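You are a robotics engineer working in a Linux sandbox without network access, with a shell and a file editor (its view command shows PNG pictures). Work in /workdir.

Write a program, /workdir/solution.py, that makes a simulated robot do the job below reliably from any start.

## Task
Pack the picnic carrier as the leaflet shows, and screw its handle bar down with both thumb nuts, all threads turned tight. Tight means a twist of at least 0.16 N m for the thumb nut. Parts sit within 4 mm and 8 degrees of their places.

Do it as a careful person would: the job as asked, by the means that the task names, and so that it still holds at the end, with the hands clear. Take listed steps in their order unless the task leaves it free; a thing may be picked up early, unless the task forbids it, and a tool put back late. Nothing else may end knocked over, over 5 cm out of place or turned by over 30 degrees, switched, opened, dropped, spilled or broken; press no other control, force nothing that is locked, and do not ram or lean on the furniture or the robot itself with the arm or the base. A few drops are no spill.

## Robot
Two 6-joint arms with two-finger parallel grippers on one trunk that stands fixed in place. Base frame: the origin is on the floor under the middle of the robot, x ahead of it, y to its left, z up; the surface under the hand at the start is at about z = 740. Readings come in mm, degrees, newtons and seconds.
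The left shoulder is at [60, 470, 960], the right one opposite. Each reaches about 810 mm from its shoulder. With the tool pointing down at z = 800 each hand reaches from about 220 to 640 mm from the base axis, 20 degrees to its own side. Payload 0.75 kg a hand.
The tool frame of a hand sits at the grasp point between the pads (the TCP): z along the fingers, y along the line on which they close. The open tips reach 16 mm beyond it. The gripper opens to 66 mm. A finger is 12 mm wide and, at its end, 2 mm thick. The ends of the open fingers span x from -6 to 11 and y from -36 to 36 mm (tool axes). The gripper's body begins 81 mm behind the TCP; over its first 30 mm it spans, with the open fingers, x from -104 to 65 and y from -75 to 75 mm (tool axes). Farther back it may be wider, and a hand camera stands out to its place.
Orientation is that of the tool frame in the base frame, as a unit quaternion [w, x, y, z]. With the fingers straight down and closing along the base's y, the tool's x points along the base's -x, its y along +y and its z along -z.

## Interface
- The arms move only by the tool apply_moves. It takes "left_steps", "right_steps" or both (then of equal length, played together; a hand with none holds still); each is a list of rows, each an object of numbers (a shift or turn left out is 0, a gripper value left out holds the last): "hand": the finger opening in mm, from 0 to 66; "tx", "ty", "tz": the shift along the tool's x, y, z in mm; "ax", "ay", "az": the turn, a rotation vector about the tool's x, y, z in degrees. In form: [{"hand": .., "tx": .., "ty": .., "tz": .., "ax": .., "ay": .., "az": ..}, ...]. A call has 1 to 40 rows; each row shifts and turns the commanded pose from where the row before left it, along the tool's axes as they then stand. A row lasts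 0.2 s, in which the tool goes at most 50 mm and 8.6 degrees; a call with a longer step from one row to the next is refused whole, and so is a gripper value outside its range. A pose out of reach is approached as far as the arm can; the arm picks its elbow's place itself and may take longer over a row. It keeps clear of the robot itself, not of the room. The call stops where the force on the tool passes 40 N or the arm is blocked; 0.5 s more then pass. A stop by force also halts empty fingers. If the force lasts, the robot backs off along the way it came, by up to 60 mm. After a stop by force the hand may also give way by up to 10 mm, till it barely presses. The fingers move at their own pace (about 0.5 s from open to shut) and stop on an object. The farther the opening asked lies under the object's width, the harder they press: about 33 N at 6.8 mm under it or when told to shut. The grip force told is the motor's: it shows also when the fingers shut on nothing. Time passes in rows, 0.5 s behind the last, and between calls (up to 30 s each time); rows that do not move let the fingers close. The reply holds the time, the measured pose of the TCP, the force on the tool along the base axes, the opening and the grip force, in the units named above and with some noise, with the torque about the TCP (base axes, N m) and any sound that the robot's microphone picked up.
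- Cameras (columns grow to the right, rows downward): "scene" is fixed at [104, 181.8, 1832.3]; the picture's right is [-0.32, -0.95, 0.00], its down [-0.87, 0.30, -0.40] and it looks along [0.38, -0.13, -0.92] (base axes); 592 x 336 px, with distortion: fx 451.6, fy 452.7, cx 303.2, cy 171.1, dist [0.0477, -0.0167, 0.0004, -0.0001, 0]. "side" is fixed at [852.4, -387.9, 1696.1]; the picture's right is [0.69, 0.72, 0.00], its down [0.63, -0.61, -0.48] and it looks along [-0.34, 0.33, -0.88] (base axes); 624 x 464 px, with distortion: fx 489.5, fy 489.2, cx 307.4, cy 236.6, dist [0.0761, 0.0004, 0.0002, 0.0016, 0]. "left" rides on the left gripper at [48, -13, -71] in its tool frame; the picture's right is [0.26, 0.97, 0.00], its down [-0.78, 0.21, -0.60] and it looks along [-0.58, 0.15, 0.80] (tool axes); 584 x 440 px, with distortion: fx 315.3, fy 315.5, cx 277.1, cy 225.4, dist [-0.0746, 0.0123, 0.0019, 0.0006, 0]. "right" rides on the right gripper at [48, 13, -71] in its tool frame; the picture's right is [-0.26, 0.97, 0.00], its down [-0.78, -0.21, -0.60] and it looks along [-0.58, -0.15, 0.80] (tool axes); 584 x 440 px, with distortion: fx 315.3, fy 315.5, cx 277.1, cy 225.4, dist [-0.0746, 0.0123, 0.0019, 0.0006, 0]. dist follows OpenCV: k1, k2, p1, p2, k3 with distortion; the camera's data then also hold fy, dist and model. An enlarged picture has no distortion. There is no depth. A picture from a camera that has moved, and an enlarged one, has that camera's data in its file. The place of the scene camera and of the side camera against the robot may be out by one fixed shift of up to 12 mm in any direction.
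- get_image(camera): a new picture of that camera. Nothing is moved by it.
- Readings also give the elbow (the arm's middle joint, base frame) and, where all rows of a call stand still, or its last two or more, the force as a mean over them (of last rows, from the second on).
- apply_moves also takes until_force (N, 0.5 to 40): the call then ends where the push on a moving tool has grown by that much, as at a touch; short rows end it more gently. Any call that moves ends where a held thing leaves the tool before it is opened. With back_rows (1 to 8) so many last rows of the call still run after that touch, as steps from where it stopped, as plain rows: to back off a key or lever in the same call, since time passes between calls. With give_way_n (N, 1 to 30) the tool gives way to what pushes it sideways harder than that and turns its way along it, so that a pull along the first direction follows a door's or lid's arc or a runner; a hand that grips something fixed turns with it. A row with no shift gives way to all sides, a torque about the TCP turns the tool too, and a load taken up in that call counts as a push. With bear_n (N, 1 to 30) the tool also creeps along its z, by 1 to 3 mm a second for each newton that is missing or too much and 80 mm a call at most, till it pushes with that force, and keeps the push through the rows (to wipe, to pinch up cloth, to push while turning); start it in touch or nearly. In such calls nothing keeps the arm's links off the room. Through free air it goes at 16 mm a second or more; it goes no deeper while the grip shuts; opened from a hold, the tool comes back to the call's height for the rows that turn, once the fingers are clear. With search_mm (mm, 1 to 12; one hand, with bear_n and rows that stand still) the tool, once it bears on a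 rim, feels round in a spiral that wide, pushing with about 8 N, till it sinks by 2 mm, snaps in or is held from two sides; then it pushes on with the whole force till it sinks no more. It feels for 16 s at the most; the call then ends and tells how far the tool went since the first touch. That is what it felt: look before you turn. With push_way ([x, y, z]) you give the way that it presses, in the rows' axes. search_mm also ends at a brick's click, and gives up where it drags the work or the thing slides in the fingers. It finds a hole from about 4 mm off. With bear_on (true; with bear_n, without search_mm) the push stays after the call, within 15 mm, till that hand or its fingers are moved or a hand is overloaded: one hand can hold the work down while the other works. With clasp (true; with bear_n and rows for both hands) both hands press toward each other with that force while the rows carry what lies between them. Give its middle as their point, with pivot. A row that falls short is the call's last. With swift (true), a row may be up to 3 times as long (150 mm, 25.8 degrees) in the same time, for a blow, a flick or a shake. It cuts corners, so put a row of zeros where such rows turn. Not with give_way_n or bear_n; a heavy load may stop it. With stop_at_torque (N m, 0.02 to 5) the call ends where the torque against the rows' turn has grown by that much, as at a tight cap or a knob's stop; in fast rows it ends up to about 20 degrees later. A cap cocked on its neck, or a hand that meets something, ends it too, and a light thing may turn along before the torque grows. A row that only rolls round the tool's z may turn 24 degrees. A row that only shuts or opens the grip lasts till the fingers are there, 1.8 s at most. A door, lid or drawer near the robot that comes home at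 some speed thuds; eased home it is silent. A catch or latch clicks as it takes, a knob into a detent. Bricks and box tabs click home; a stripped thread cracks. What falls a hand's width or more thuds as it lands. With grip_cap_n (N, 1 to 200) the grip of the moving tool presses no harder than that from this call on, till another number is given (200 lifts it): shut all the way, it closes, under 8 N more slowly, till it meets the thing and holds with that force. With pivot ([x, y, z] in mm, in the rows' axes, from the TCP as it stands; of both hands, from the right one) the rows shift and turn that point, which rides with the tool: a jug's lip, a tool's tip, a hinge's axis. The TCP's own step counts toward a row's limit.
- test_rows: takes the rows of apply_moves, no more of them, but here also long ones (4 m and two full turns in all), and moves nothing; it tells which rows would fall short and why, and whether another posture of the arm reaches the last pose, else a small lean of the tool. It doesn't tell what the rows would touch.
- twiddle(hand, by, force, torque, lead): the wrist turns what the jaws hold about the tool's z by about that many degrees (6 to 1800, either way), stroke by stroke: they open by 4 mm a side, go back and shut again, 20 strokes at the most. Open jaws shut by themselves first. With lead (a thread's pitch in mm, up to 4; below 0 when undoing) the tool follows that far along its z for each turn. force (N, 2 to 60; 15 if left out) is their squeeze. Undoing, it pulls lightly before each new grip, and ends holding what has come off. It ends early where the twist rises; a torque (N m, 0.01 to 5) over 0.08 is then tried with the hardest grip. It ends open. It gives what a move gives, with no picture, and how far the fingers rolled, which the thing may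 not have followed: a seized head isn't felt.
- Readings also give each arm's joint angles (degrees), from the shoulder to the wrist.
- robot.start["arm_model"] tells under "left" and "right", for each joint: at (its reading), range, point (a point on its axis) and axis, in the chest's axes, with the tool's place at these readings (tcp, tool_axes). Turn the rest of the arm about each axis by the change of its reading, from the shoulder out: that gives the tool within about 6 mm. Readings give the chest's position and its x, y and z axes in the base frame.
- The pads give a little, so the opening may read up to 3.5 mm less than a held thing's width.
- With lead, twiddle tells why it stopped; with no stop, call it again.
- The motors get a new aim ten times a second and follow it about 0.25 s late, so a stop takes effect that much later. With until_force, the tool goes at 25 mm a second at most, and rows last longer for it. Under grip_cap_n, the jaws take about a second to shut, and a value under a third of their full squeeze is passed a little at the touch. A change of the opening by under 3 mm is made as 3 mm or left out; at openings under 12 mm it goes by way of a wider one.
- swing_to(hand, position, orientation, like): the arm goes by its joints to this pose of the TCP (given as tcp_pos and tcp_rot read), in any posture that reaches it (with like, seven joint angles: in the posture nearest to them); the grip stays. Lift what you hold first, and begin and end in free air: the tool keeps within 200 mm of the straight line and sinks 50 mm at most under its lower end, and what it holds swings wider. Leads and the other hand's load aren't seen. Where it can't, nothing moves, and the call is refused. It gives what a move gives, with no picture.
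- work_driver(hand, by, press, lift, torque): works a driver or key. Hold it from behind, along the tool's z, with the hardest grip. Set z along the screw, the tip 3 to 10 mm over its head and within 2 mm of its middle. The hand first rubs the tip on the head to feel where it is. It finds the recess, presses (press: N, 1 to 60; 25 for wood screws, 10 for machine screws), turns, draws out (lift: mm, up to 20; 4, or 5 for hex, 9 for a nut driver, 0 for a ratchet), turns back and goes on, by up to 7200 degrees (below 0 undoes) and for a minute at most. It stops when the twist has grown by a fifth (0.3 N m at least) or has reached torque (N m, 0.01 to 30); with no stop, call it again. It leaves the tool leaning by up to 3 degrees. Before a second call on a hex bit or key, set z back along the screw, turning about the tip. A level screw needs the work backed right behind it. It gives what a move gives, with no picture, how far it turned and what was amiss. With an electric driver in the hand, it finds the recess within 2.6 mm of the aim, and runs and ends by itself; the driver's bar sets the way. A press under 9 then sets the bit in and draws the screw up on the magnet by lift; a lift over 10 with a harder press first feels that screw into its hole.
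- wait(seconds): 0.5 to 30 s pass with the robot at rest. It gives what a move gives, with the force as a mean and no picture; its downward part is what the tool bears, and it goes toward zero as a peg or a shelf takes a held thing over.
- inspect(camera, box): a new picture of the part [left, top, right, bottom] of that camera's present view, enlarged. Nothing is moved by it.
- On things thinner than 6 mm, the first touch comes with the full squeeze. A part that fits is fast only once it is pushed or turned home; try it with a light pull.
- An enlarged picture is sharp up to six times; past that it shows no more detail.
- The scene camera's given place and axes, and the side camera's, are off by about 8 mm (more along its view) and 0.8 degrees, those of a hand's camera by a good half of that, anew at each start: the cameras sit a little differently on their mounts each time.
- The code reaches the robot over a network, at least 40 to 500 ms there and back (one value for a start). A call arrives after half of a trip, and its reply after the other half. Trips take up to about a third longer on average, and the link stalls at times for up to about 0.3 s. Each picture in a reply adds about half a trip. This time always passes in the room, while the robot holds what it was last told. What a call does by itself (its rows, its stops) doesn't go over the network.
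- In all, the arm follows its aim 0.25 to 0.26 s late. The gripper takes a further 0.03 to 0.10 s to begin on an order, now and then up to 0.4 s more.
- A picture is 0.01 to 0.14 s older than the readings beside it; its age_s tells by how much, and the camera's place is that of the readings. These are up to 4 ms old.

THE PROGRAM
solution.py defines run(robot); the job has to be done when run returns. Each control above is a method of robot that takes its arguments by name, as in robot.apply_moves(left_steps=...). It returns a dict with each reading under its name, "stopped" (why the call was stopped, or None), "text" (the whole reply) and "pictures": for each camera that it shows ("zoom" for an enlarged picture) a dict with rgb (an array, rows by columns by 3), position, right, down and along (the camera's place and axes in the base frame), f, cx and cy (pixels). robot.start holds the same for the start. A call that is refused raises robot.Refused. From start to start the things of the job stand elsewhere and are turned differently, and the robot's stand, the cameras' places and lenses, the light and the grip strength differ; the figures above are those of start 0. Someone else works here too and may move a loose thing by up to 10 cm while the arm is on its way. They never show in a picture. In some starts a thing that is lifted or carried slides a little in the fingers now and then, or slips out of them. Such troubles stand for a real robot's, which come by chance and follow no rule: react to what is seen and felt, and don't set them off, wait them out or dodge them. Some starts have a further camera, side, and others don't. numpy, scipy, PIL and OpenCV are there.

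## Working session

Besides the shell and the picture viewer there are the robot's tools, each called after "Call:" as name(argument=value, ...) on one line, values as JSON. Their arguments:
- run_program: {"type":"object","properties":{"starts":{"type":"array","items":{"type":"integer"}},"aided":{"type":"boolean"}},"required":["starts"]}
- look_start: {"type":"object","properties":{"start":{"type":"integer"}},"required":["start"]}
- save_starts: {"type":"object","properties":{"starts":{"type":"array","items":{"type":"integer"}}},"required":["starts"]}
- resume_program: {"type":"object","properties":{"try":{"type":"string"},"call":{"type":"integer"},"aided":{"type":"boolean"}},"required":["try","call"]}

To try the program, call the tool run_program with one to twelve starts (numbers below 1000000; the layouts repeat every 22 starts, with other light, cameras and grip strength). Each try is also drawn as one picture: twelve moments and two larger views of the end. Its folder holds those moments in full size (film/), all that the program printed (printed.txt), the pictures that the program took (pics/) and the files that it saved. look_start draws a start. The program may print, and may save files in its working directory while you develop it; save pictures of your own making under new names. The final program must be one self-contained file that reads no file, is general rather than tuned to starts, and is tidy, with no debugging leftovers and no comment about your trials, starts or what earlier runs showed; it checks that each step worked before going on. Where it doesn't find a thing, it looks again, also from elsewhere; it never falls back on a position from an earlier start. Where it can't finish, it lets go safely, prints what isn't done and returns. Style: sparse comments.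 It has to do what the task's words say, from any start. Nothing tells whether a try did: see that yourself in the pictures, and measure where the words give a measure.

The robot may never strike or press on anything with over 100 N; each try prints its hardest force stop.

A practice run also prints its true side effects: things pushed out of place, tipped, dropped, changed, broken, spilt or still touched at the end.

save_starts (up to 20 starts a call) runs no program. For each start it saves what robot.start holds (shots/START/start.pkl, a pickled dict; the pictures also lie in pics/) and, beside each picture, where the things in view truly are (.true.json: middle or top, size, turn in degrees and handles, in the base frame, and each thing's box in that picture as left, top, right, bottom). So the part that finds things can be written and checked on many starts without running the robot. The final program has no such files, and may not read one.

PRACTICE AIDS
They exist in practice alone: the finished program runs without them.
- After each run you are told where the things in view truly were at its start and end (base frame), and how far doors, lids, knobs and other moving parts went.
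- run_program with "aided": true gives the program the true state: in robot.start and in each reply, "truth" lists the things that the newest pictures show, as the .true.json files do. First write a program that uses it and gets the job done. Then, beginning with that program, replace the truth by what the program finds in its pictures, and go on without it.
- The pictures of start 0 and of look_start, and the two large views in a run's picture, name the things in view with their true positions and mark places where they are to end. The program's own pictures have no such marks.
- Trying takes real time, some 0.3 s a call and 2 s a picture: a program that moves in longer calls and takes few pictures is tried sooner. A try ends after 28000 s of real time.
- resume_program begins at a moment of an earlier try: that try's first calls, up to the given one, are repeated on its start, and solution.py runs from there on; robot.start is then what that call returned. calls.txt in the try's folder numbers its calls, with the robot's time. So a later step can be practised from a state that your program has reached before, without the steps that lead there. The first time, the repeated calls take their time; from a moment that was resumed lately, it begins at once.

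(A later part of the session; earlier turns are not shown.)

View /tmp/m_flask.png

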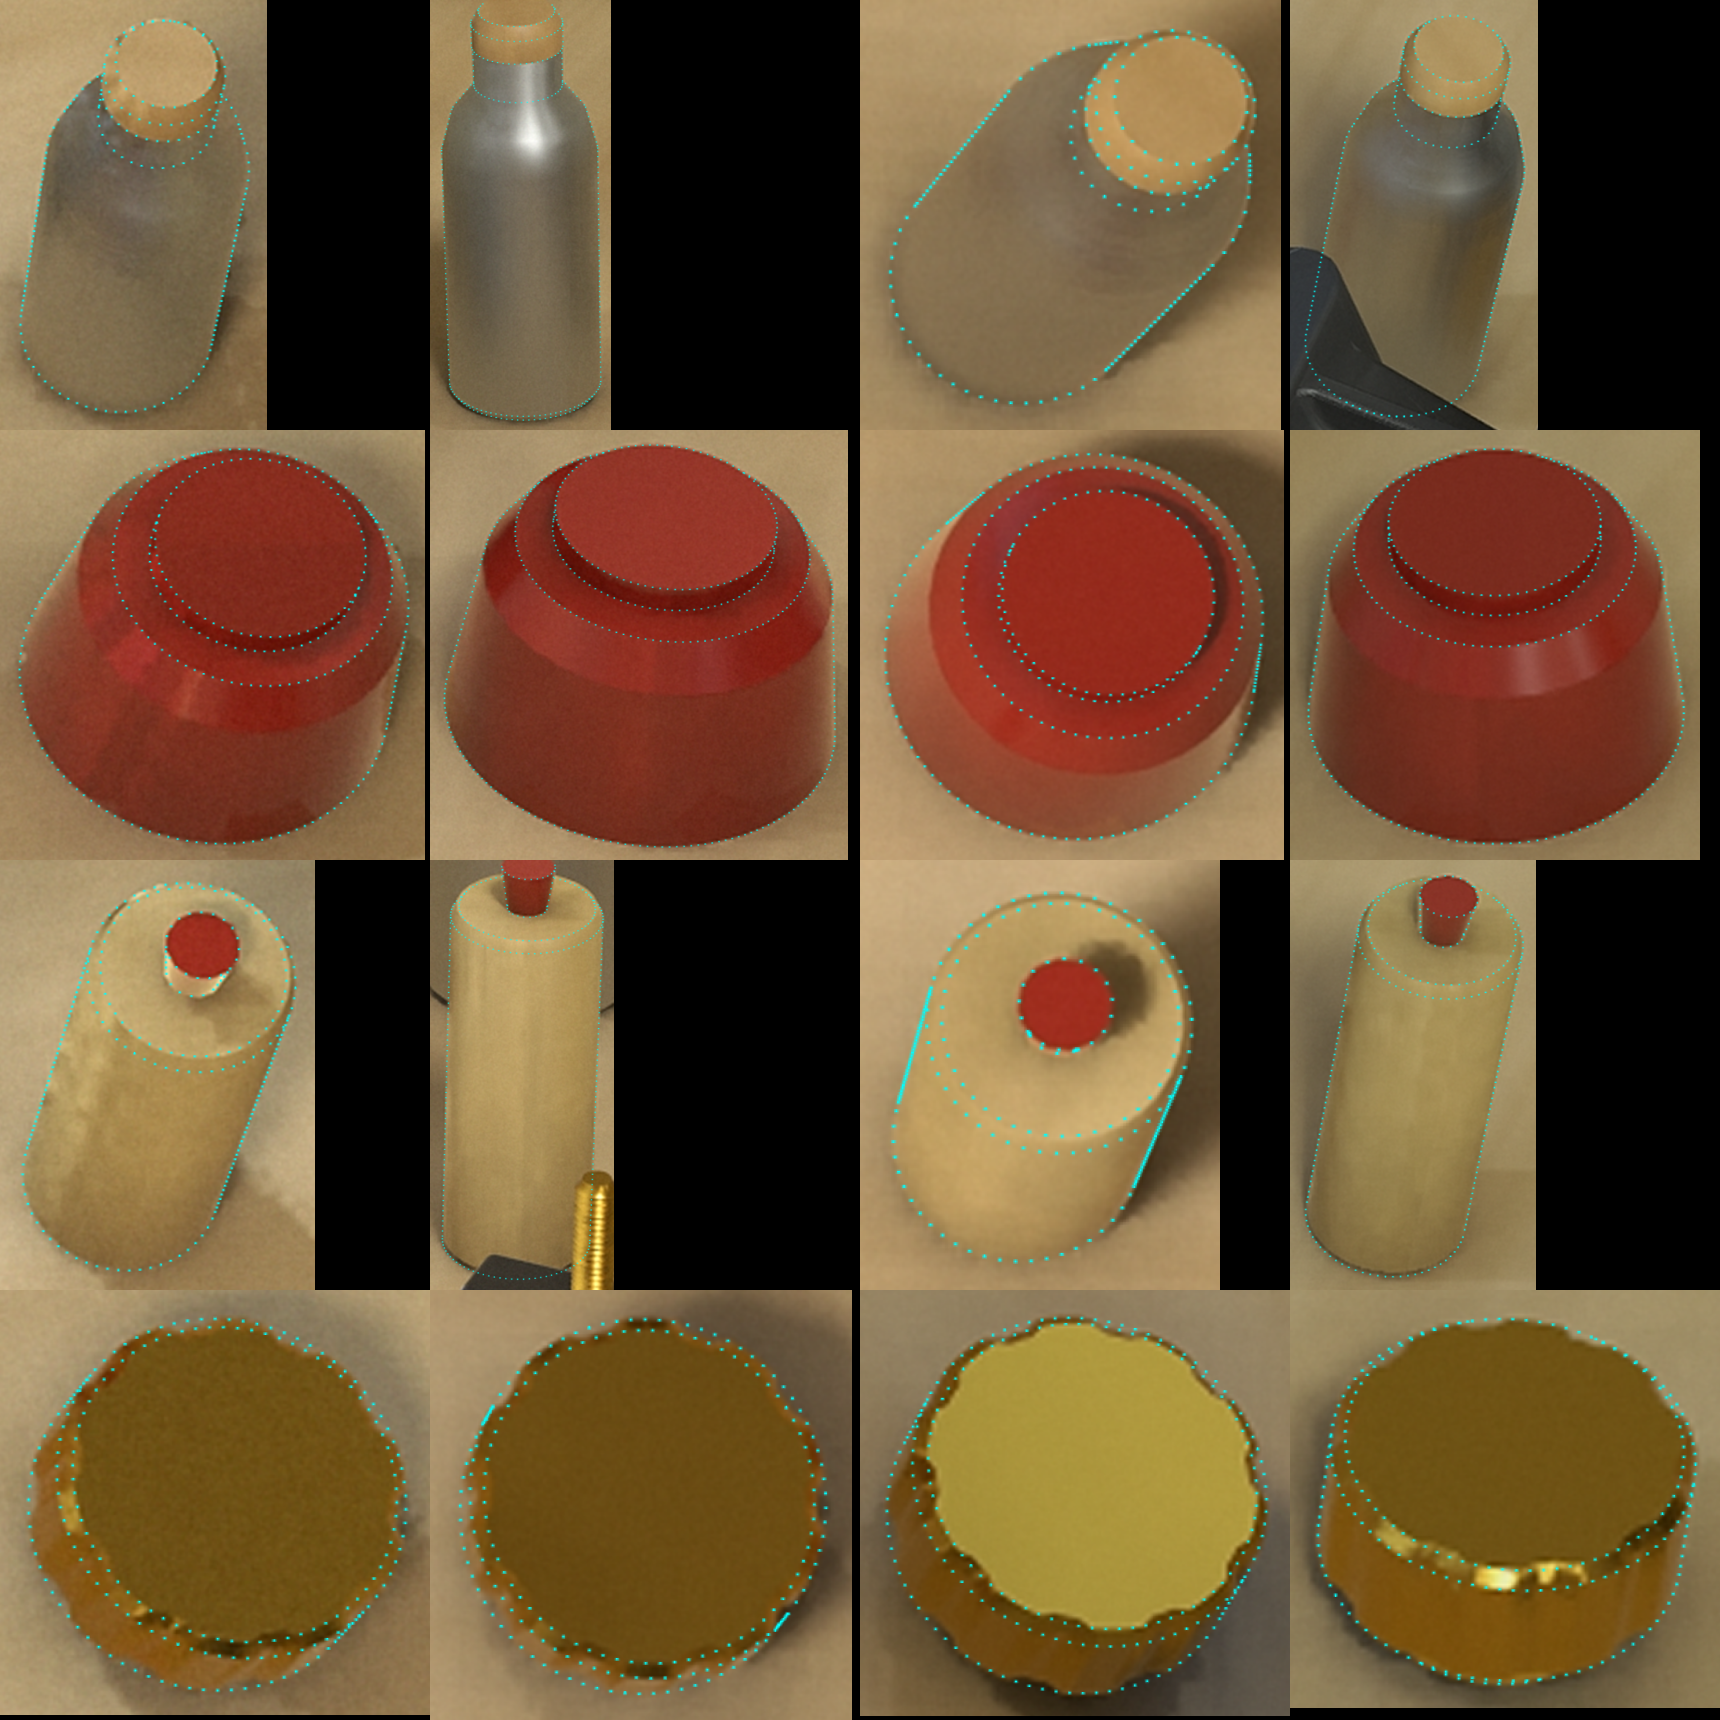

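View /tmp/m_tier.png

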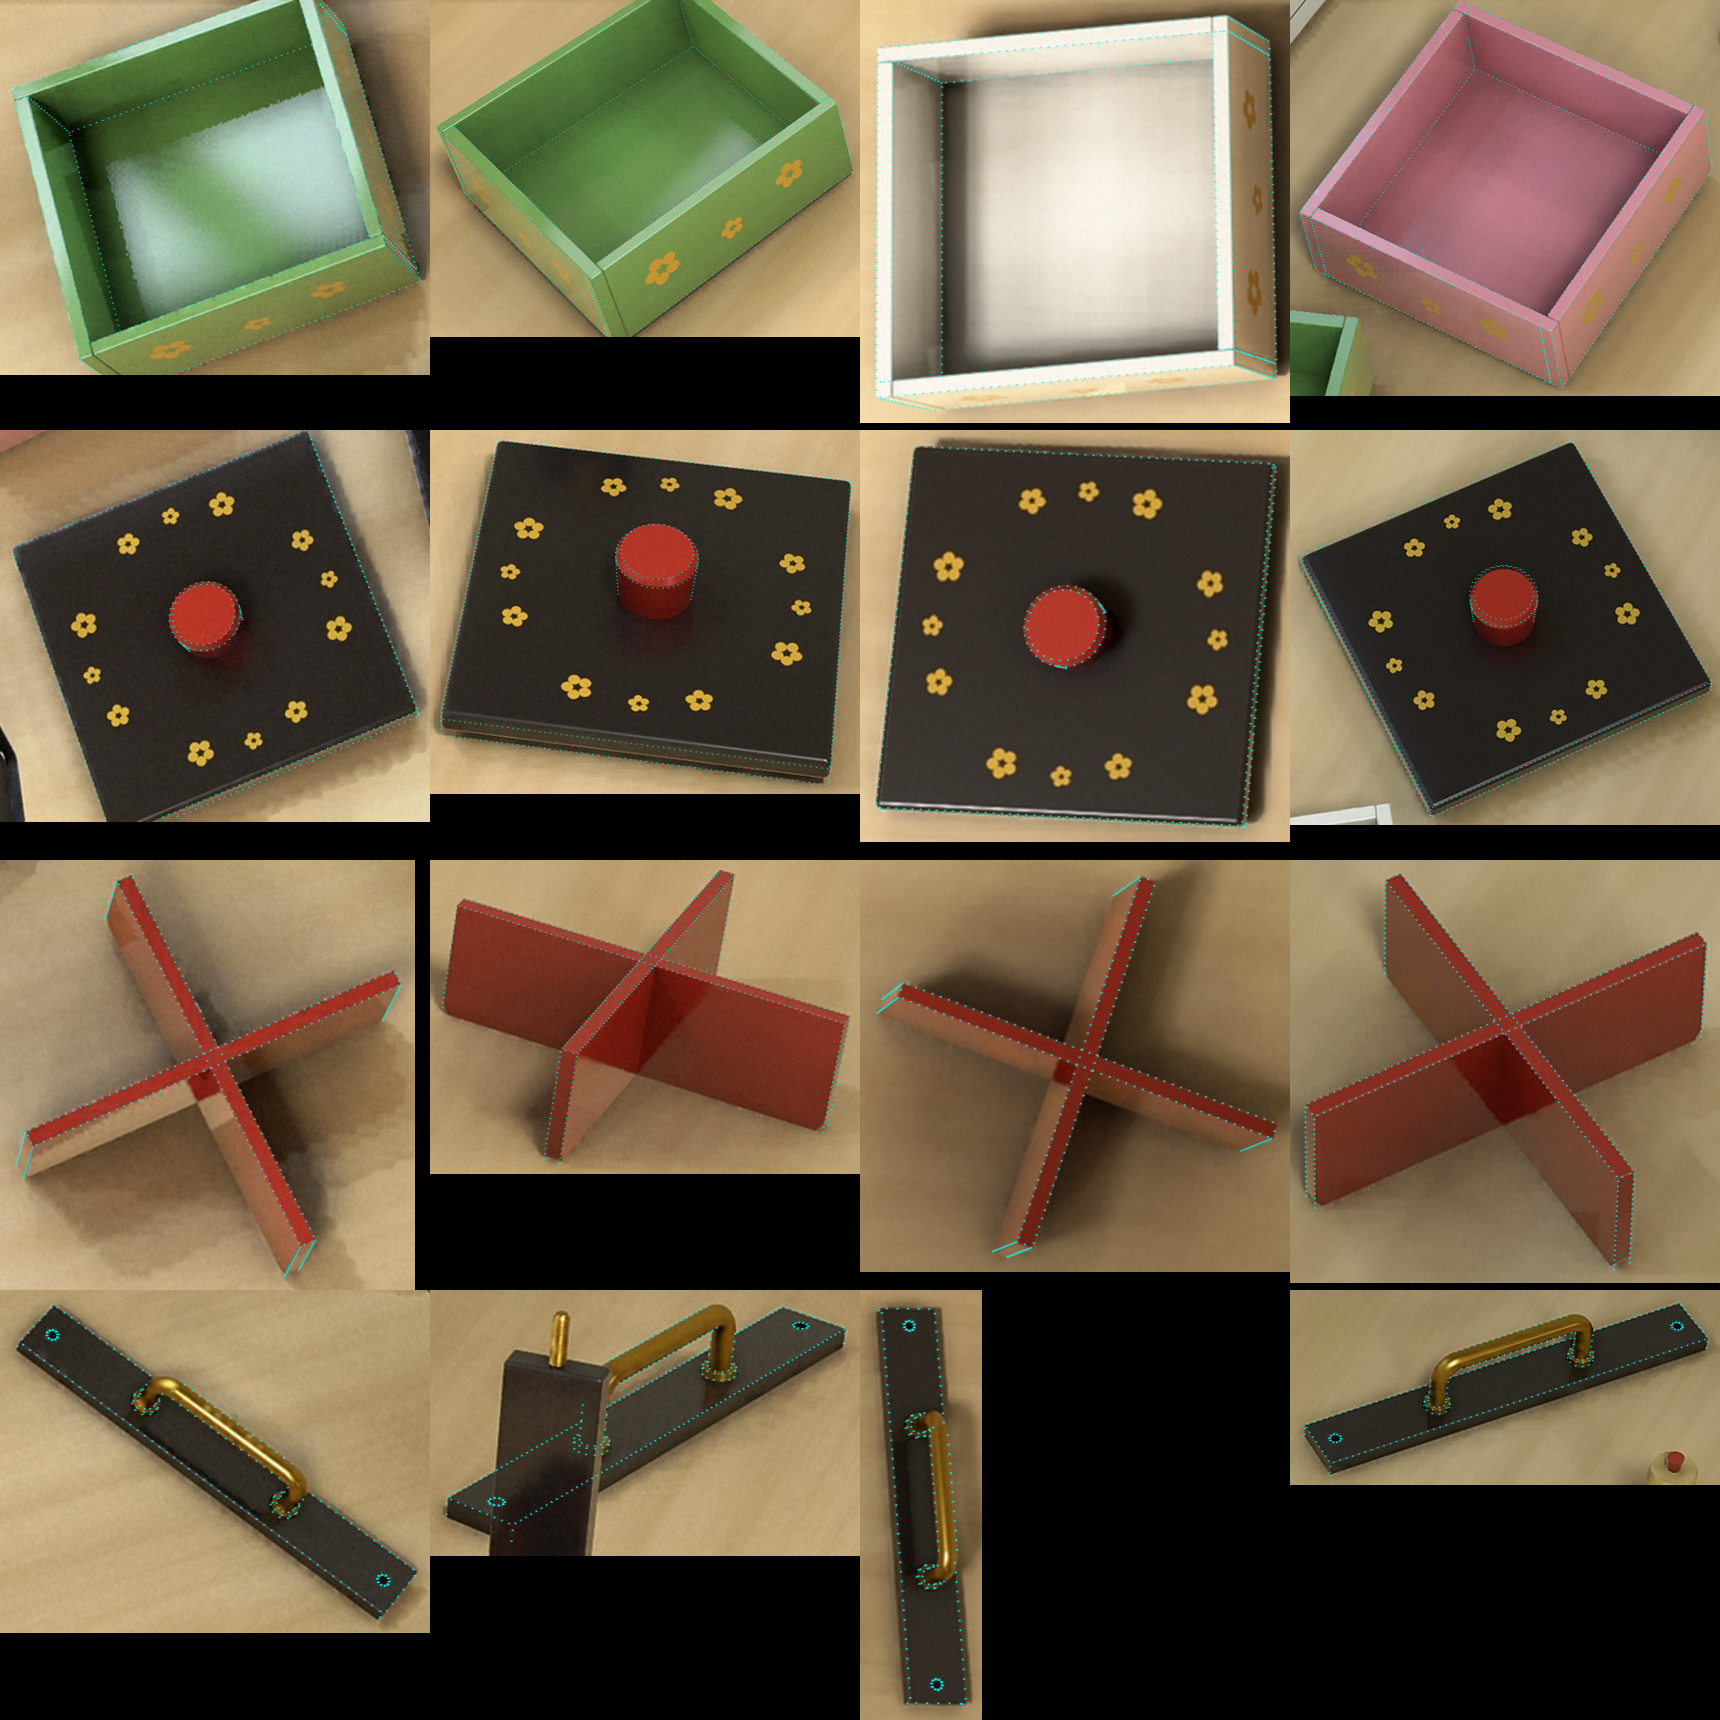

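```bash
cd /workdir; ls; ls dev src runs; cat src/a_geom.py; cat dev/xlib.py
```

```text
dev
lay.py
mont.py
pics
runs
shots
solution.py
src
start0
dev:
b1.py
bundle.py
f0.py
f1.py
f2.py
g1.py
g2.py
k1.py
k2.py
k3.py
k4.py
k5.py
k6.py
rect.py
x1.py
x2.py
x3.py
x4.py
xlib.py

runs:
002_start0
004_start0
005_start0
005_start8
006_start15
006_start4
006_start8
007_start10
007_start12
007_start13

src:
a_geom.py
"""Pack the picnic carrier and screw its handle bar down."""
import itertools

import cv2
import numpy as np
from scipy.ndimage import gaussian_filter1d, maximum_filter
from scipy.spatial import ConvexHull, cKDTree
from scipy.spatial.transform import Rotation

X, Y, Z = np.eye(3)
norm = np.linalg.norm


def turn(v):
    return Rotation.from_rotvec(np.radians(v)).as_matrix()


def turn_of(R):
    return np.degrees(Rotation.from_matrix(R).as_rotvec())


def pose(p=(0, 0, 0), R=None):
    T = np.eye(4)
    T[:3, 3] = p
    if R is not None:
        T[:3, :3] = R
    return T


def level(p, yaw=0.0):
    return pose(p, turn(Z * yaw))


def inv(T):
    return pose(-T[:3, :3].T @ T[:3, 3], T[:3, :3].T)


def put(T, P):
    return np.asarray(P, float) @ T[:3, :3].T + T[:3, 3]


def shifted(T, d):
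    return pose(T[:3, 3] + d, T[:3, :3])


def nudged(T, x):
    """T shifted by x[:3] and turned about its own origin by x[3:], in the parent's axes."""
    return pose(T[:3, 3] + x[:3], turn(x[3:]) @ T[:3, :3])


def offset(A, B):
    """The nudge that takes B to A."""
    return np.r_[A[:3, 3] - B[:3, 3], turn_of(A[:3, :3] @ B[:3, :3].T)]


def yaw_of(T):
    return np.degrees(np.arctan2(T[1, 0] - T[0, 1], T[0, 0] + T[1, 1]))


def tilt_of(T):
    return np.degrees(np.arccos(np.clip(T[2, 2], -1, 1)))


def wrap(a, period=360.0):
    return (a + period / 2) % period - period / 2


def unit(v):
    return v / (norm(v, axis=-1, keepdims=True) + 1e-12)


class Block:
    """A convex solid."""

    def __init__(self, corners, tag=''):
        self.corners, self.tag = np.array(corners, float), tag
        hull = ConvexHull(self.corners)
        eq = hull.equations
        self.planes = eq[np.unique(eq.round(4), axis=0, return_index=True)[1]]
        self.sides = []
        for f, others in enumerate(hull.neighbors):
            for g in others:
                if g > f and eq[f, :3] @ eq[g, :3] < 0.9999:
                    i, j = sorted(set(hull.simplices[f]) & set(hull.simplices[g]))
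                    self.sides.append((i, j, eq[f, :3], eq[g, :3]))
        self.sides.sort(key=lambda side: side[:2])

    def edges(self, eye, step):
        for i, j, m, n in self.sides:
            a, b = self.corners[i], self.corners[j]
            facing = (m @ (eye - a) > 0, n @ (eye - a) > 0)
            if any(facing):
                count = max(1, int(norm(b - a) / step))
                s = (np.arange(count)[:, None] + 0.5) / count
                yield a + s * (b - a), np.tile(unit(b - a), (count, 1)), not all(facing)

    def depth(self, P):
        return -(P @ self.planes[:, :3].T + self.planes[:, 3]).max(1)

    def hit(self, P, D, margin):
        """Distance along each ray (P, D) to this solid grown by margin."""
        height = P @ self.planes[:, :3].T + self.planes[:, 3] - margin
        rate = D @ self.planes[:, :3].T
        t = -height / np.where(np.abs(rate) < 1e-9, 1e-9, rate)
        enter = np.where(rate <= -1e-9, t, 0).max(1).clip(0)
        leave = np.where(rate > -1e-9, t, np.inf).min(1)
        return np.where(enter < leave, enter, np.inf)


def box(x0, x1, y0, y1, z0, z1, tag=''):
    return Block(list(itertools.product((x0, x1), (y0, y1), (z0, z1))), tag)


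class Lathe:
    """A surface of revolution: a profile of (radius, height), run with the solid to its left."""

    def __init__(self, profile, at=None, tag=''):
        self.profile, self.tag = np.array(profile, float), tag
        self.at = np.eye(4) if at is None else at
        self.back = inv(self.at)
        run = unit(np.diff(self.profile, axis=0))
        self.normals = np.c_[run[:, 1], -run[:, 0]]

    def edges(self, eye, step):
        e, R = put(self.back, eye), self.at[:3, :3]
        reach, bearing = np.hypot(e[0], e[1]), np.arctan2(e[1], e[0])
        for k, (r, z) in enumerate(self.profile):
            pair = self.normals[[k - 1, k % len(self.normals)]]
            if r < 0.1 or k == len(self.normals):
                continue
            count = max(10, int(2 * np.pi * r / step))
            a = bearing + (np.arange(count) + 0.5) * 2 * np.pi / count
            facing = pair[:, :1] * (reach * np.cos(a - bearing) - r) + pair[:, 1:] * (e[2] - z) > 0
            P = np.c_[r * np.cos(a), r * np.sin(a), np.full(count, z)]
            T = np.c_[-np.sin(a), np.cos(a), np.zeros(count)]
            rim = facing[0] != facing[1]
            yield put(self.at, P[rim]), T[rim] @ R.T, True
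            if pair[0] @ pair[1] < 0.85:
                yield put(self.at, P[facing.all(0)]), T[facing.all(0)] @ R.T, False
        for (r0, z0), (r1, z1), (nr, nz) in zip(self.profile, self.profile[1:], self.normals):
            c = (nr * r0 - nz * (e[2] - z0)) / (nr * reach + 1e-12)
            if nr < 0.05 or abs(c) >= 1:
                continue
            count = max(1, int(np.hypot(r1 - r0, z1 - z0) / step))
            s = (np.arange(count)[:, None] + 0.5) / count
            for a in (bearing + np.arccos(c), bearing - np.arccos(c)):
                p = put(self.at, [r0 * np.cos(a), r0 * np.sin(a), z0])
                q = put(self.at, [r1 * np.cos(a), r1 * np.sin(a), z1])
                yield p + s * (q - p), np.tile(unit(q - p), (count, 1)), True

    def hit(self, P, D, margin):
        P, D = put(self.back, P), D @ self.at[:3, :3]
        nr, nz = self.normals.T
        (r0, z0), (r1, z1) = ((e + margin * self.normals).T for e in (self.profile[:-1], self.profile[1:]))
        z1 = np.where(np.abs(z1 - z0) < 1e-3, z0 - 1e-3 * nz, z1)
        slope = (r1 - r0) / (z1 - z0)
        u, v = r0 + slope * (P[:, 2:] - z0), slope * D[:, 2:]
        a = (D[:, :2] ** 2).sum(1, keepdims=True) - v * v
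        b = (P[:, :2] * D[:, :2]).sum(1, keepdims=True) - u * v
        c = (P[:, :2] ** 2).sum(1, keepdims=True) - u * u
        root = np.sqrt(np.maximum(b * b - a * c, 0))
        best = np.full(len(P), np.inf)
        for t in ((-b + root) / (a + 1e-12), (-b - root) / (a + 1e-12)):
            z = P[:, 2:] + t * D[:, 2:]
            good = (root > 0) & (t > 0) & ((z - z0) * (z - z1) <= 0)
            best = np.minimum(best, np.where(good, t, np.inf).min(1))
        return best
import numpy as np, pickle, cv2, time
from scipy.spatial.transform import Rotation as Rot
np.set_printoptions(precision=2,suppress=True,linewidth=160)
def rv(v): return Rot.from_rotvec(np.radians(v)).as_matrix()
def tov(R): return np.degrees(Rot.from_matrix(R).as_rotvec())
def q2R(q): return Rot.from_quat([q[1],q[2],q[3],q[0]]).as_matrix()
def R2q(R):
    q=Rot.from_matrix(R).as_quat(); return [float(q[3]),float(q[0]),float(q[1]),float(q[2])]
DOWN=np.diag([-1.,1,-1])
def ori(yaw,tilt=0,az=0):
    return rv([0,0,az])@rv([0,-tilt,0])@rv([0,0,yaw-az])@DOWN
class Rec:
    def __init__(s,robot):
        s.r=robot; s.log=[('start',{},robot.start)]; s.st=dict(robot.start); s.cmd={}
        for h in('left','right'): s.sync(h)
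    def sync(s,h): s.cmd[h]=s.pose(h)
    def pose(s,h): return np.array(s.st[h+'_tcp_pos'],float),q2R(s.st[h+'_tcp_rot'])
    def call(s,name,**k):
        r=getattr(s.r,name)(**k); s.log.append((name,k,r))
        s.st.update({a:b for a,b in r.items() if a!='pictures'}); return r
    def save(s): pickle.dump(s.log,open('log.pkl','wb'))
    def rows(s,h,p,R,hand=None,v=30,w=7):
        p0,R0=s.cmd[h]; d=np.array(p)-p0; a=tov(R0.T@R)
        n=int(max(1,np.ceil(np.linalg.norm(d)/v),np.ceil(np.linalg.norm(a)/w))); out=[]
        for i in range(n):
            t=(R0@rv(a*i/n)).T@d/n
            r=dict(zip('tx ty tz ax ay az'.split(),map(float,[*t,*(a/n)])))
            if hand is not None: r['hand']=hand
            out.append(r)
        s.cmd[h]=(np.array(p,float),R); return out
    def go(s,h,p,R=None,hand=None,v=30,w=7,tag='',still=0,**k):
        if R is None: R=s.cmd[h][1]
        rows=s.rows(h,p,R,hand,v,w)+[{'tx':0.}]*still
        for i in range(0,len(rows),40): r=s.call('apply_moves',**{h+'_steps':rows[i:i+40]},**k)
        s.rep(h,tag,r); return r
    def rep(s,h,tag,r):
        pm,Rm=s.pose(h); p,R=s.cmd[h]
        if tag: print(tag,h,'t',s.st['time'],'cmd',p,'err',pm-p,tov(Rm@R.T),'F',s.st[h+'_ft_force'],'gap',s.st[h+'_finger_gap'],s.st[h+'_finger_force'],r['stopped'],list(r.get('pictures',{})))
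    def img(s,c): return s.call('get_image',camera=c)['pictures'][c]
    def zoom(s,c,box): return s.call('inspect',camera=c,box=[int(b) for b in box])['pictures']['zoom']
    def zoom_at(s,c,P,half):
        cam=s.log[0][2]['pictures'][c]; d=np.array(P)-cam['position']; z=d@cam['along']
        u=cam['cx']+cam['f']*(d@cam['right'])/z; v=cam['cy']+cam['f']*(d@cam['down'])/z
        H,W=cam['rgb'].shape[:2]; b=half*cam['f']/z; a=b*W/H
        return s.zoom(c,[max(0,u-a),max(0,v-b),min(W,u+a),min(H,v+b)])
```

```bash
cd /workdir; cat dev/bundle.py; cat dev/k4.py; cat dev/k6.py; cat lay.py
```

```text
# development only: joint fit of shape parameters and view poses
import sys,pickle
sys.path[:0]=['/workdir','/workdir/dev','/workdir/src']
from a_geom import *
from rect import pics
from mont import mont
np.set_printoptions(precision=2,suppress=True,linewidth=170)
class V:
    def __init__(s,p):
        s.p=p; s.T=pose(p['position'],np.c_[p['right'],p['down'],p['along']])
        u,_,v=np.linalg.svd(s.T[:3,:3]); s.T[:3,:3]=u@v
        s.im=p['rgb'].astype(np.float32); s.H,s.W=s.im.shape[:2]; s.mask=None
    def px(s,Q):
        p=s.p; x=Q[...,0]/Q[...,2]; y=Q[...,1]/Q[...,2]
        if 'dist' in p:
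            k1,k2,p1,p2,_=p['dist']; r=np.minimum(x*x+y*y,2.5); k=1+k1*r+k2*r*r
            x,y=x*k+2*p1*x*y+p2*(r+2*x*x),y*k+p1*(r+2*y*y)+2*p2*x*y
        return np.stack([p['cx']+p['f']*x,p['cy']+p.get('fy',p['f'])*y],-1)
def outline(solids,eye,step):
    Ps,Ts,S,I=[],[],[],[]
    for k,s in enumerate(solids):
        if s.tag=='hide': continue
        for P,T,sil in s.edges(eye,step):
            if s.tag=='stand':
                lo=s.corners[:,2].min() if isinstance(s,Block) else s.profile[:,1].min()+s.at[2,3]
                ok=P[:,2]>lo+.1; P,T=P[ok],T[ok]
            Ps.append(P);Ts.append(T);S+= [sil]*len(P); I+=[k]*len(P)
    return np.vstack(Ps),np.vstack(Ts),np.array(S),np.array(I)
def visible(solids,P,eye):
    D=unit(eye-P); ok=np.ones(len(P),bool)
    for s in solids: ok&=~(s.hit(P+0.3*D,D,-0.15)<norm(eye-P,axis=1))
    return ok
def sample(v,solids,M,pxstep=4):
    eye=inv(M)[:3,3]; step=max(0.8,pxstep*norm(eye)/v.p['f'])
    P,T,S,I=outline(solids,eye,step); Q=put(M,P); uv=v.px(Q)
    ok=visible(solids,P,eye)&(Q[:,2]>20)&(uv[:,0]>3)&(uv[:,1]>3)&(uv[:,0]<v.W-4)&(uv[:,1]<v.H-4)
    if v.mask is not None: ok[ok]=~v.mask[uv[ok,1].astype(int),uv[ok,0].astype(int)]
    t=unit(v.px(put(M,P+0.05*T))-uv); n=np.c_[-t[:,1],t[:,0]]
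    return P[ok],T[ok],n[ok],uv[ok],S[ok],I[ok]
def profiles(v,uv,n,L):
    s=np.arange(-L,L+.01,.5); t=np.c_[n[:,1],-n[:,0]]; acc=0
    for o in(-1.5,0,1.5):
        g=(uv[:,None]+s[None,:,None]*n[:,None]+o*t[:,None]).astype(np.float32)
        acc=acc+cv2.remap(v.im,g[...,0],g[...,1],cv2.INTER_LINEAR,borderMode=cv2.BORDER_REPLICATE)
    d=gaussian_filter1d(acc/3,1.4,axis=1,order=1)*2
    return s,norm(d,axis=2)
def match(v,uv,n,L):
    s,g=profiles(v,uv,n,L+2)
    pk=(g[:,1:-1]>g[:,2:])&(g[:,1:-1]>=g[:,:-2]); gg=g[:,1:-1]
    sc=np.where(pk,gg/(gg+10),0)*np.exp(-.5*(s[1:-1]/L*1.6)**2); k=sc.argmax(1); i=np.arange(len(k))
    a,b,c=g[i,k],g[i,k+1],g[i,k+2]
    return s[k+1]+.25*(a-c)/np.minimum(a-2*b+c,-1e-6),np.where(sc[i,k]>0,b*b/(b*b+64),0)
def shiftsearch(v,uv,n,R):
    s,g=profiles(v,uv,n,R*1.42+2); g=g/(g+10); g=gaussian_filter1d(g,2,axis=1)
    d=np.stack(np.meshgrid(np.arange(-R,R+1,1.5),np.arange(-R,R+1,1.5)),-1).reshape(-1,2)
    k=((n@d.T-s[0])*2).round().astype(int); sc=np.take_along_axis(g,k,1).mean(0)
    return d[sc.argmax()],sc.max()
def jac(v,M,P,n):
    Q=put(M,P); c=Q.mean(0); u0=v.px(Q); J=[]
    for k in range(6):
        d=np.eye(3)[k] if k<3 else np.radians(1)*np.cross(np.eye(3)[k-3],Q-M[:3,3])
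        J.append(((v.px(Q+1e-3*d)-u0)*n).sum(1)*1e3)
    return np.array(J).T
def refine(v,solids,M,Ls=(8,6,4,3,2,2),prior=(30,30,30,5,5,5)):
    M0=M
    for L in Ls:
        P,T,n,uv,S,I=sample(v,solids,M)
        if len(P)<10: return M,0
        r,w=match(v,uv,n,L); J=jac(v,M,P,n); x=np.zeros(6); Pi=np.diag(1/np.array(prior,float)**2)*10
        for _ in range(4):
            ww=w/(1+((r-J@x)/(L/4))**2)**2
            x=np.linalg.solve(J.T@(J*ww[:,None])+Pi,J.T@(ww*r)-Pi@offset(M,M0))
        M=nudged(M,x)
    return M,float((w*np.exp(-.5*(r/.7)**2)).mean())
def locate(v,solids,M,R=30,rots=(0,),**k):
    best=(M,-1)
    for a in rots:
        M1=pose(R=turn(Z*a))@M
        P,T,n,uv,S,I=sample(v,solids,M1,6)
        if len(P)<10: continue
        d,sc=shiftsearch(v,uv,n,R); z=put(M1,P)[:,2].mean()
        c=refine(v,solids,shifted(M1,np.r_[d*z/v.p['f'],0]),**k)
        if c[1]>best[1]: best=c
    return best
def draw(v,solids,M,k=1,crop=False,step=4):
    im=cv2.resize(v.p['rgb'][...,::-1].copy(),None,fx=k,fy=k,interpolation=cv2.INTER_CUBIC)
    uv=sample(v,solids,M,step)[3]
    for u in uv: cv2.circle(im,tuple(((u+.5)*k*16-8).astype(int)),8,(255,255,0),-1,cv2.LINE_AA,4)
    if crop and len(uv):
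        a=np.maximum((uv.min(0)-10)*k,0).astype(int); b=((uv.max(0)+10)*k).astype(int); im=im[a[1]:b[1],a[0]:b[0]]
    return im
def bundle(views,Ms,make,par,free,iters=6,L=2.5,prior=(30,30,30,5,5,5)):
    par=dict(par); Ms=list(Ms)
    for it in range(iters):
        solids=make(par); H=np.eye(len(free))*.5; g=np.zeros(len(free))
        alt=[make({**par,k:par[k]+.05}) for k in free]
        for i,v in enumerate(views):
            Ms[i],sc=refine(v,solids,Ms[i],(L,L),prior); M=Ms[i]
            P,T,n,uv,S,I=sample(v,solids,M)
            if len(P)<10: continue
            r,w=match(v,uv,n,L); w=w/(1+(r/(L/3))**2)**2; J=jac(v,M,P,n); eye=inv(M)[:3,3]; K=[]
            step=max(0.8,4*norm(eye)/v.p['f'])
            for a in alt:
                Pa,Ta,_,_=outline(a,eye,step); dist,j=cKDTree(np.c_[Pa,np.abs(Ta)*3]).query(np.c_[P,np.abs(T)*3])
                d=Pa[j]-P; d-=Ta[j]*(d*Ta[j]).sum(1,keepdims=True); d[dist>.3]=0
                K.append(((v.px(put(M,P+d))-uv)*n).sum(1)/.05)
            K=np.array(K).T; A=np.linalg.inv(J.T@(J*w[:,None])+np.diag(10/np.array(prior,float)**2)); B=K.T@(J*w[:,None])
            H+=K.T@(K*w[:,None])-B@A@B.T; g+=K.T@(w*r)-B@A@(J.T@(w*r))
        d=np.linalg.solve(H,g)*1.5
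        for k,x in zip(free,d): par[k]+=float(np.clip(x,-1,1))
    print({k:round(par[k],2) for k in free})
    return par,Ms
def fingermask(v):
    im=v.im; d=(im.max(2)<95)&(im.max(2)-im.min(2)<28)
    return d
def ring(x,y,ri,ro,z0,z1): return Lathe([(ri,z0),(ro,z0),(ro,z1),(ri,z1),(ri,z0)],pose((x,y,0)))
def walls(cx,o,i,z0,z1): return [box(cx-o,cx+o,i,o,z0,z1),box(cx-o,cx+o,-o,-i,z0,z1),box(cx-o,cx-i,-i,i,z0,z1),box(cx+i,cx+o,-i,i,z0,z1)]
def frame(p):
    g=type('g',(),p)
    s=[box(-g.L,g.L,-g.W,g.W,0,g.h)]+walls(g.cx,g.o,g.i,g.h,g.rh)
    s+=[ring(g.rx,k*g.ry,g.ri,g.ro,g.h,g.rz) for k in(1,-1)]+[ring(g.sx,0,g.si,g.so,g.h,g.sz)]
    for k in(1,-1):
        s+=[box(k*g.px-g.pt,k*g.px+g.pt,-g.pw,g.pw,g.h,g.ph),Lathe([(0,g.ph),(g.sr,g.ph),(g.sr,g.top-.8),(g.sr-.8,g.top),(0,g.top)],pose((k*g.px,0,0)))]
    for x in s: x.tag='stand'
    return s
FR=dict(L=127,W=68,h=10,cx=-47,o=55,i=50,rh=14,rx=47.5,ry=33,ri=23.3,ro=27.5,rz=27,sx=92,si=15.3,so=19,sz=27,px=120,pt=6,pw=18,ph=174,sr=3,top=192)
def true_pose(t): return level([*t['centre'][:2],740],t['yaw'])
from k1 import *
from scipy.optimize import least_squares
data=pickle.load(open('/tmp/kin2.pkl','rb'))
IX=[0,1,3,4,5,6]
def fk(m,q,full=False):
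    T=np.eye(4); ax=[];pt=[]
    for j,k in enumerate(IX):
        a=unit(np.array(m['axis'][k])); p=np.array(m['point'][k])+[0,0,960]; ax.append(T[:3,:3]@a); pt.append(put(T,p))
        R=turn(a*(q[j]-m['at'][k])); T=T@pose(p-R@p,R)
    u,_,v=np.linalg.svd(np.array(m['tool_axes']).T)
    T=T@pose(np.array(m['tcp'])+[0,0,960],u@v)
    return (T,np.array(ax),np.array(pt)) if full else T
def grav(m,q):
    T,ax,pt=fk(m,q,True); com=[(pt[1]+pt[2])/2,(pt[2]+pt[4])/2,(pt[4]+T[:3,3])/2]; ms=[.8,.9,.8]
    return np.array([sum(mm*9.8e-3*ax[j]@np.cross(c-pt[j],-Z) for c,mm,first in zip(com,ms,(1,2,5)) if j<=first) for j in range(6)])
if __name__=='__main__':
  for run in('006_start8','006_start15','006_start4'):
    for h in('left','right'):
        D=[d for d in data if d['run']==run and d['h']==h and d['sc']>.55]; m=D[0]['model']
        Q=[np.array(d['st'][h+'_joint angles'])[IX] for d in D]
        e=np.array([offset(fk(m,q),tcp(d['st'],h)) for q,d in zip(Q,D)]); e2=np.array([offset(d['tool'],tcp(d['st'],h)) for d in D])
        print(run,h,len(D),'fk-read',e.mean(0),e.std(0),'pic-read',e2.mean(0),e2.std(0))
        G=[grav(m,q) for q in Q]
        for name,act in(('joint',np.r_[np.ones(6),np.zeros(6),np.ones(6),np.ones(6),np.zeros(3)]),('joint+grav',np.r_[np.ones(24),np.zeros(3)]),('baserot',np.r_[np.zeros(12),np.ones(15)]),('all',np.ones(27))):
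            sg=np.r_[[3]*6,[0,1,1,1,1,0],[2,2,2,.4,.4,.4],[1,1,.3,.03,.03,.5],[3,3,3]]*act
            def res(y):
                x=y*sg; out=[]
                for q,g,d in zip(Q,G,D):
                    t=fk(m,q+x[:6]+x[6:12]*g)@inv(fk(m,q))@d['tool']; t=nudged(t,np.r_[0,0,0,x[24:]])
                    true=nudged(d['T'],x[18:24])@inv(d['M'])@inv(pose(x[12:15],turn(x[15:18]))@inv(d['Mf']))
                    out.append(offset(true,t)/[.5,.5,.5,.15,.15,.15])
                return np.r_[np.concatenate(out),y]
            s=least_squares(res,np.zeros(27),loss='soft_l1'); r=res(s.x)[:-27].reshape(-1,6)*[.5,.5,.5,.15,.15,.15]; x=s.x*sg
            print('  ',name.ljust(10),'rms',1.48*np.median(abs(r),0),'dq',x[:6],'g',x[7:11],'cam',x[12:18],'fr',x[[18,19,23]],x[24:])
from k4 import *
def ik(m,T,q):
    q=np.array(q,float)
    for _ in range(20):
        F,ax,pt=fk(m,q,True); J=np.r_[np.radians(np.cross(ax,F[:3,3]-pt)).T,ax.T]
        q+=np.clip(np.linalg.solve(J,offset(T,F)),-10,10)
    return q
for run in('006_start15','006_start4'):
  log=pickle.load(open(f'/workdir/runs/{run}/log.pkl','rb')); st=log[0][2]
  for h in('left','right'):
    m=st['arm_model'][h]; C=None; E=[]; qp=None
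    for n,k,r in log[1:]:
        if n=='swing_to' and k['hand']==h: C=pose(k['position'],q2R(k['orientation'])); dq=None
        elif n=='apply_moves' and h+'_steps' in k and C is not None:
            for row in k[h+'_steps']:
                Cp=C; C=C@pose([row.get(a,0) for a in('tx','ty','tz')],turn([row.get(a,0) for a in('ax','ay','az')]))
        else: continue
        q=np.array(r[h+'_joint angles'])[IX]; qc=ik(m,C,q)
        if qp is not None and abs(qc-q).max()<3: E.append(np.r_[q-qc,qc-qp,grav(m,q)])
        qp=qc
    E=np.array(E); print(run,h,len(E))
    for j in range(6):
        ok=abs(E[:,6+j])>1.5
        if ok.sum()<5: print('  j',j,'mean',E[:,j].mean().round(2),E[:,j].std().round(2)); continue
        A=np.c_[np.sign(E[ok,6+j]),E[ok,12+j],np.ones(ok.sum())]; x=np.linalg.lstsq(A,E[ok,j],rcond=1e-3)[0]; print('  j',j,'lag,grav,const',x,'res',(A@x-E[ok,j]).std().round(2),'mean',E[ok,j].mean().round(2),'g',E[ok,12+j].mean().round(2),E[ok,12+j].std().round(2))
import json,pickle,glob,numpy as np,cv2
def things(s):
    T={}
    for f in sorted(glob.glob(f'shots/{s}/pics/000_*.true.json')):
        for t in json.load(open(f))['things']:
            T[(t['name'],tuple(t['centre']))]=t
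    return list(T.values())
if __name__=='__main__':
    for s in (0,22,1,23):
        print(s,[(t['name'][:7],t['centre'][:2],t['yaw']) for t in things(s)][:4])
    print([ (s,list(pickle.load(open(f'shots/{s}/start.pkl','rb'))['pictures'])) for s in list(range(20))+list(range(22,42)) if len(pickle.load(open(f'shots/{s}/start.pkl','rb'))['pictures'])!=4])
    for s in list(range(20))+list(range(22,42)):
        for t in things(s):
            if t['name']=='leaflet': print(s,t)
    ims=[]
    k=0.3
    for s in range(20):
        im=np.full((int(750*k),int(1400*k),3),255,np.uint8)
        P=lambda x,y:(int((700-y)*k),int((900-x)*k))
        for sy in (470,-470):
            cv2.circle(im,P(60,sy),int(590*k),(200,200,0),1); cv2.circle(im,P(60,sy),int(690*k),(220,220,220),1)
        for t in things(s):
            c=np.array(t['centre'][:2]);a=np.radians(t['yaw']);R=np.array([[np.cos(a),-np.sin(a)],[np.sin(a),np.cos(a)]])
            w,h=t['size'][0]/2,t['size'][1]/2
            col={'sake cup':(0,0,255),'thumb nut':(0,180,220),'sake flask':(120,120,120),'spice shaker':(0,120,120),'cross divider':(0,0,160),'green tier':(0,160,0),'pink tier':(200,100,255)}.get(t['name'],(0,0,0))
            if w<25: cv2.circle(im,P(*c),int(w*k),col,-1)
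            else: cv2.polylines(im,[np.array([P(*(c+R@[i*w,j*h])) for i,j in((1,1),(1,-1),(-1,-1),(-1,1))])],True,col,1)
            if t['name']=='carrier frame': cv2.circle(im,P(*(c+R@[50,0])),6,(0,0,255),1)
        cv2.putText(im,str(s),(5,20),0,0.6,(0,0,0),1);cv2.rectangle(im,(0,0),im.shape[1::-1],(0,0,0),1)
        ims.append(im)
    from mont import mont
    mont(ims,'/tmp/m.png',4)
```

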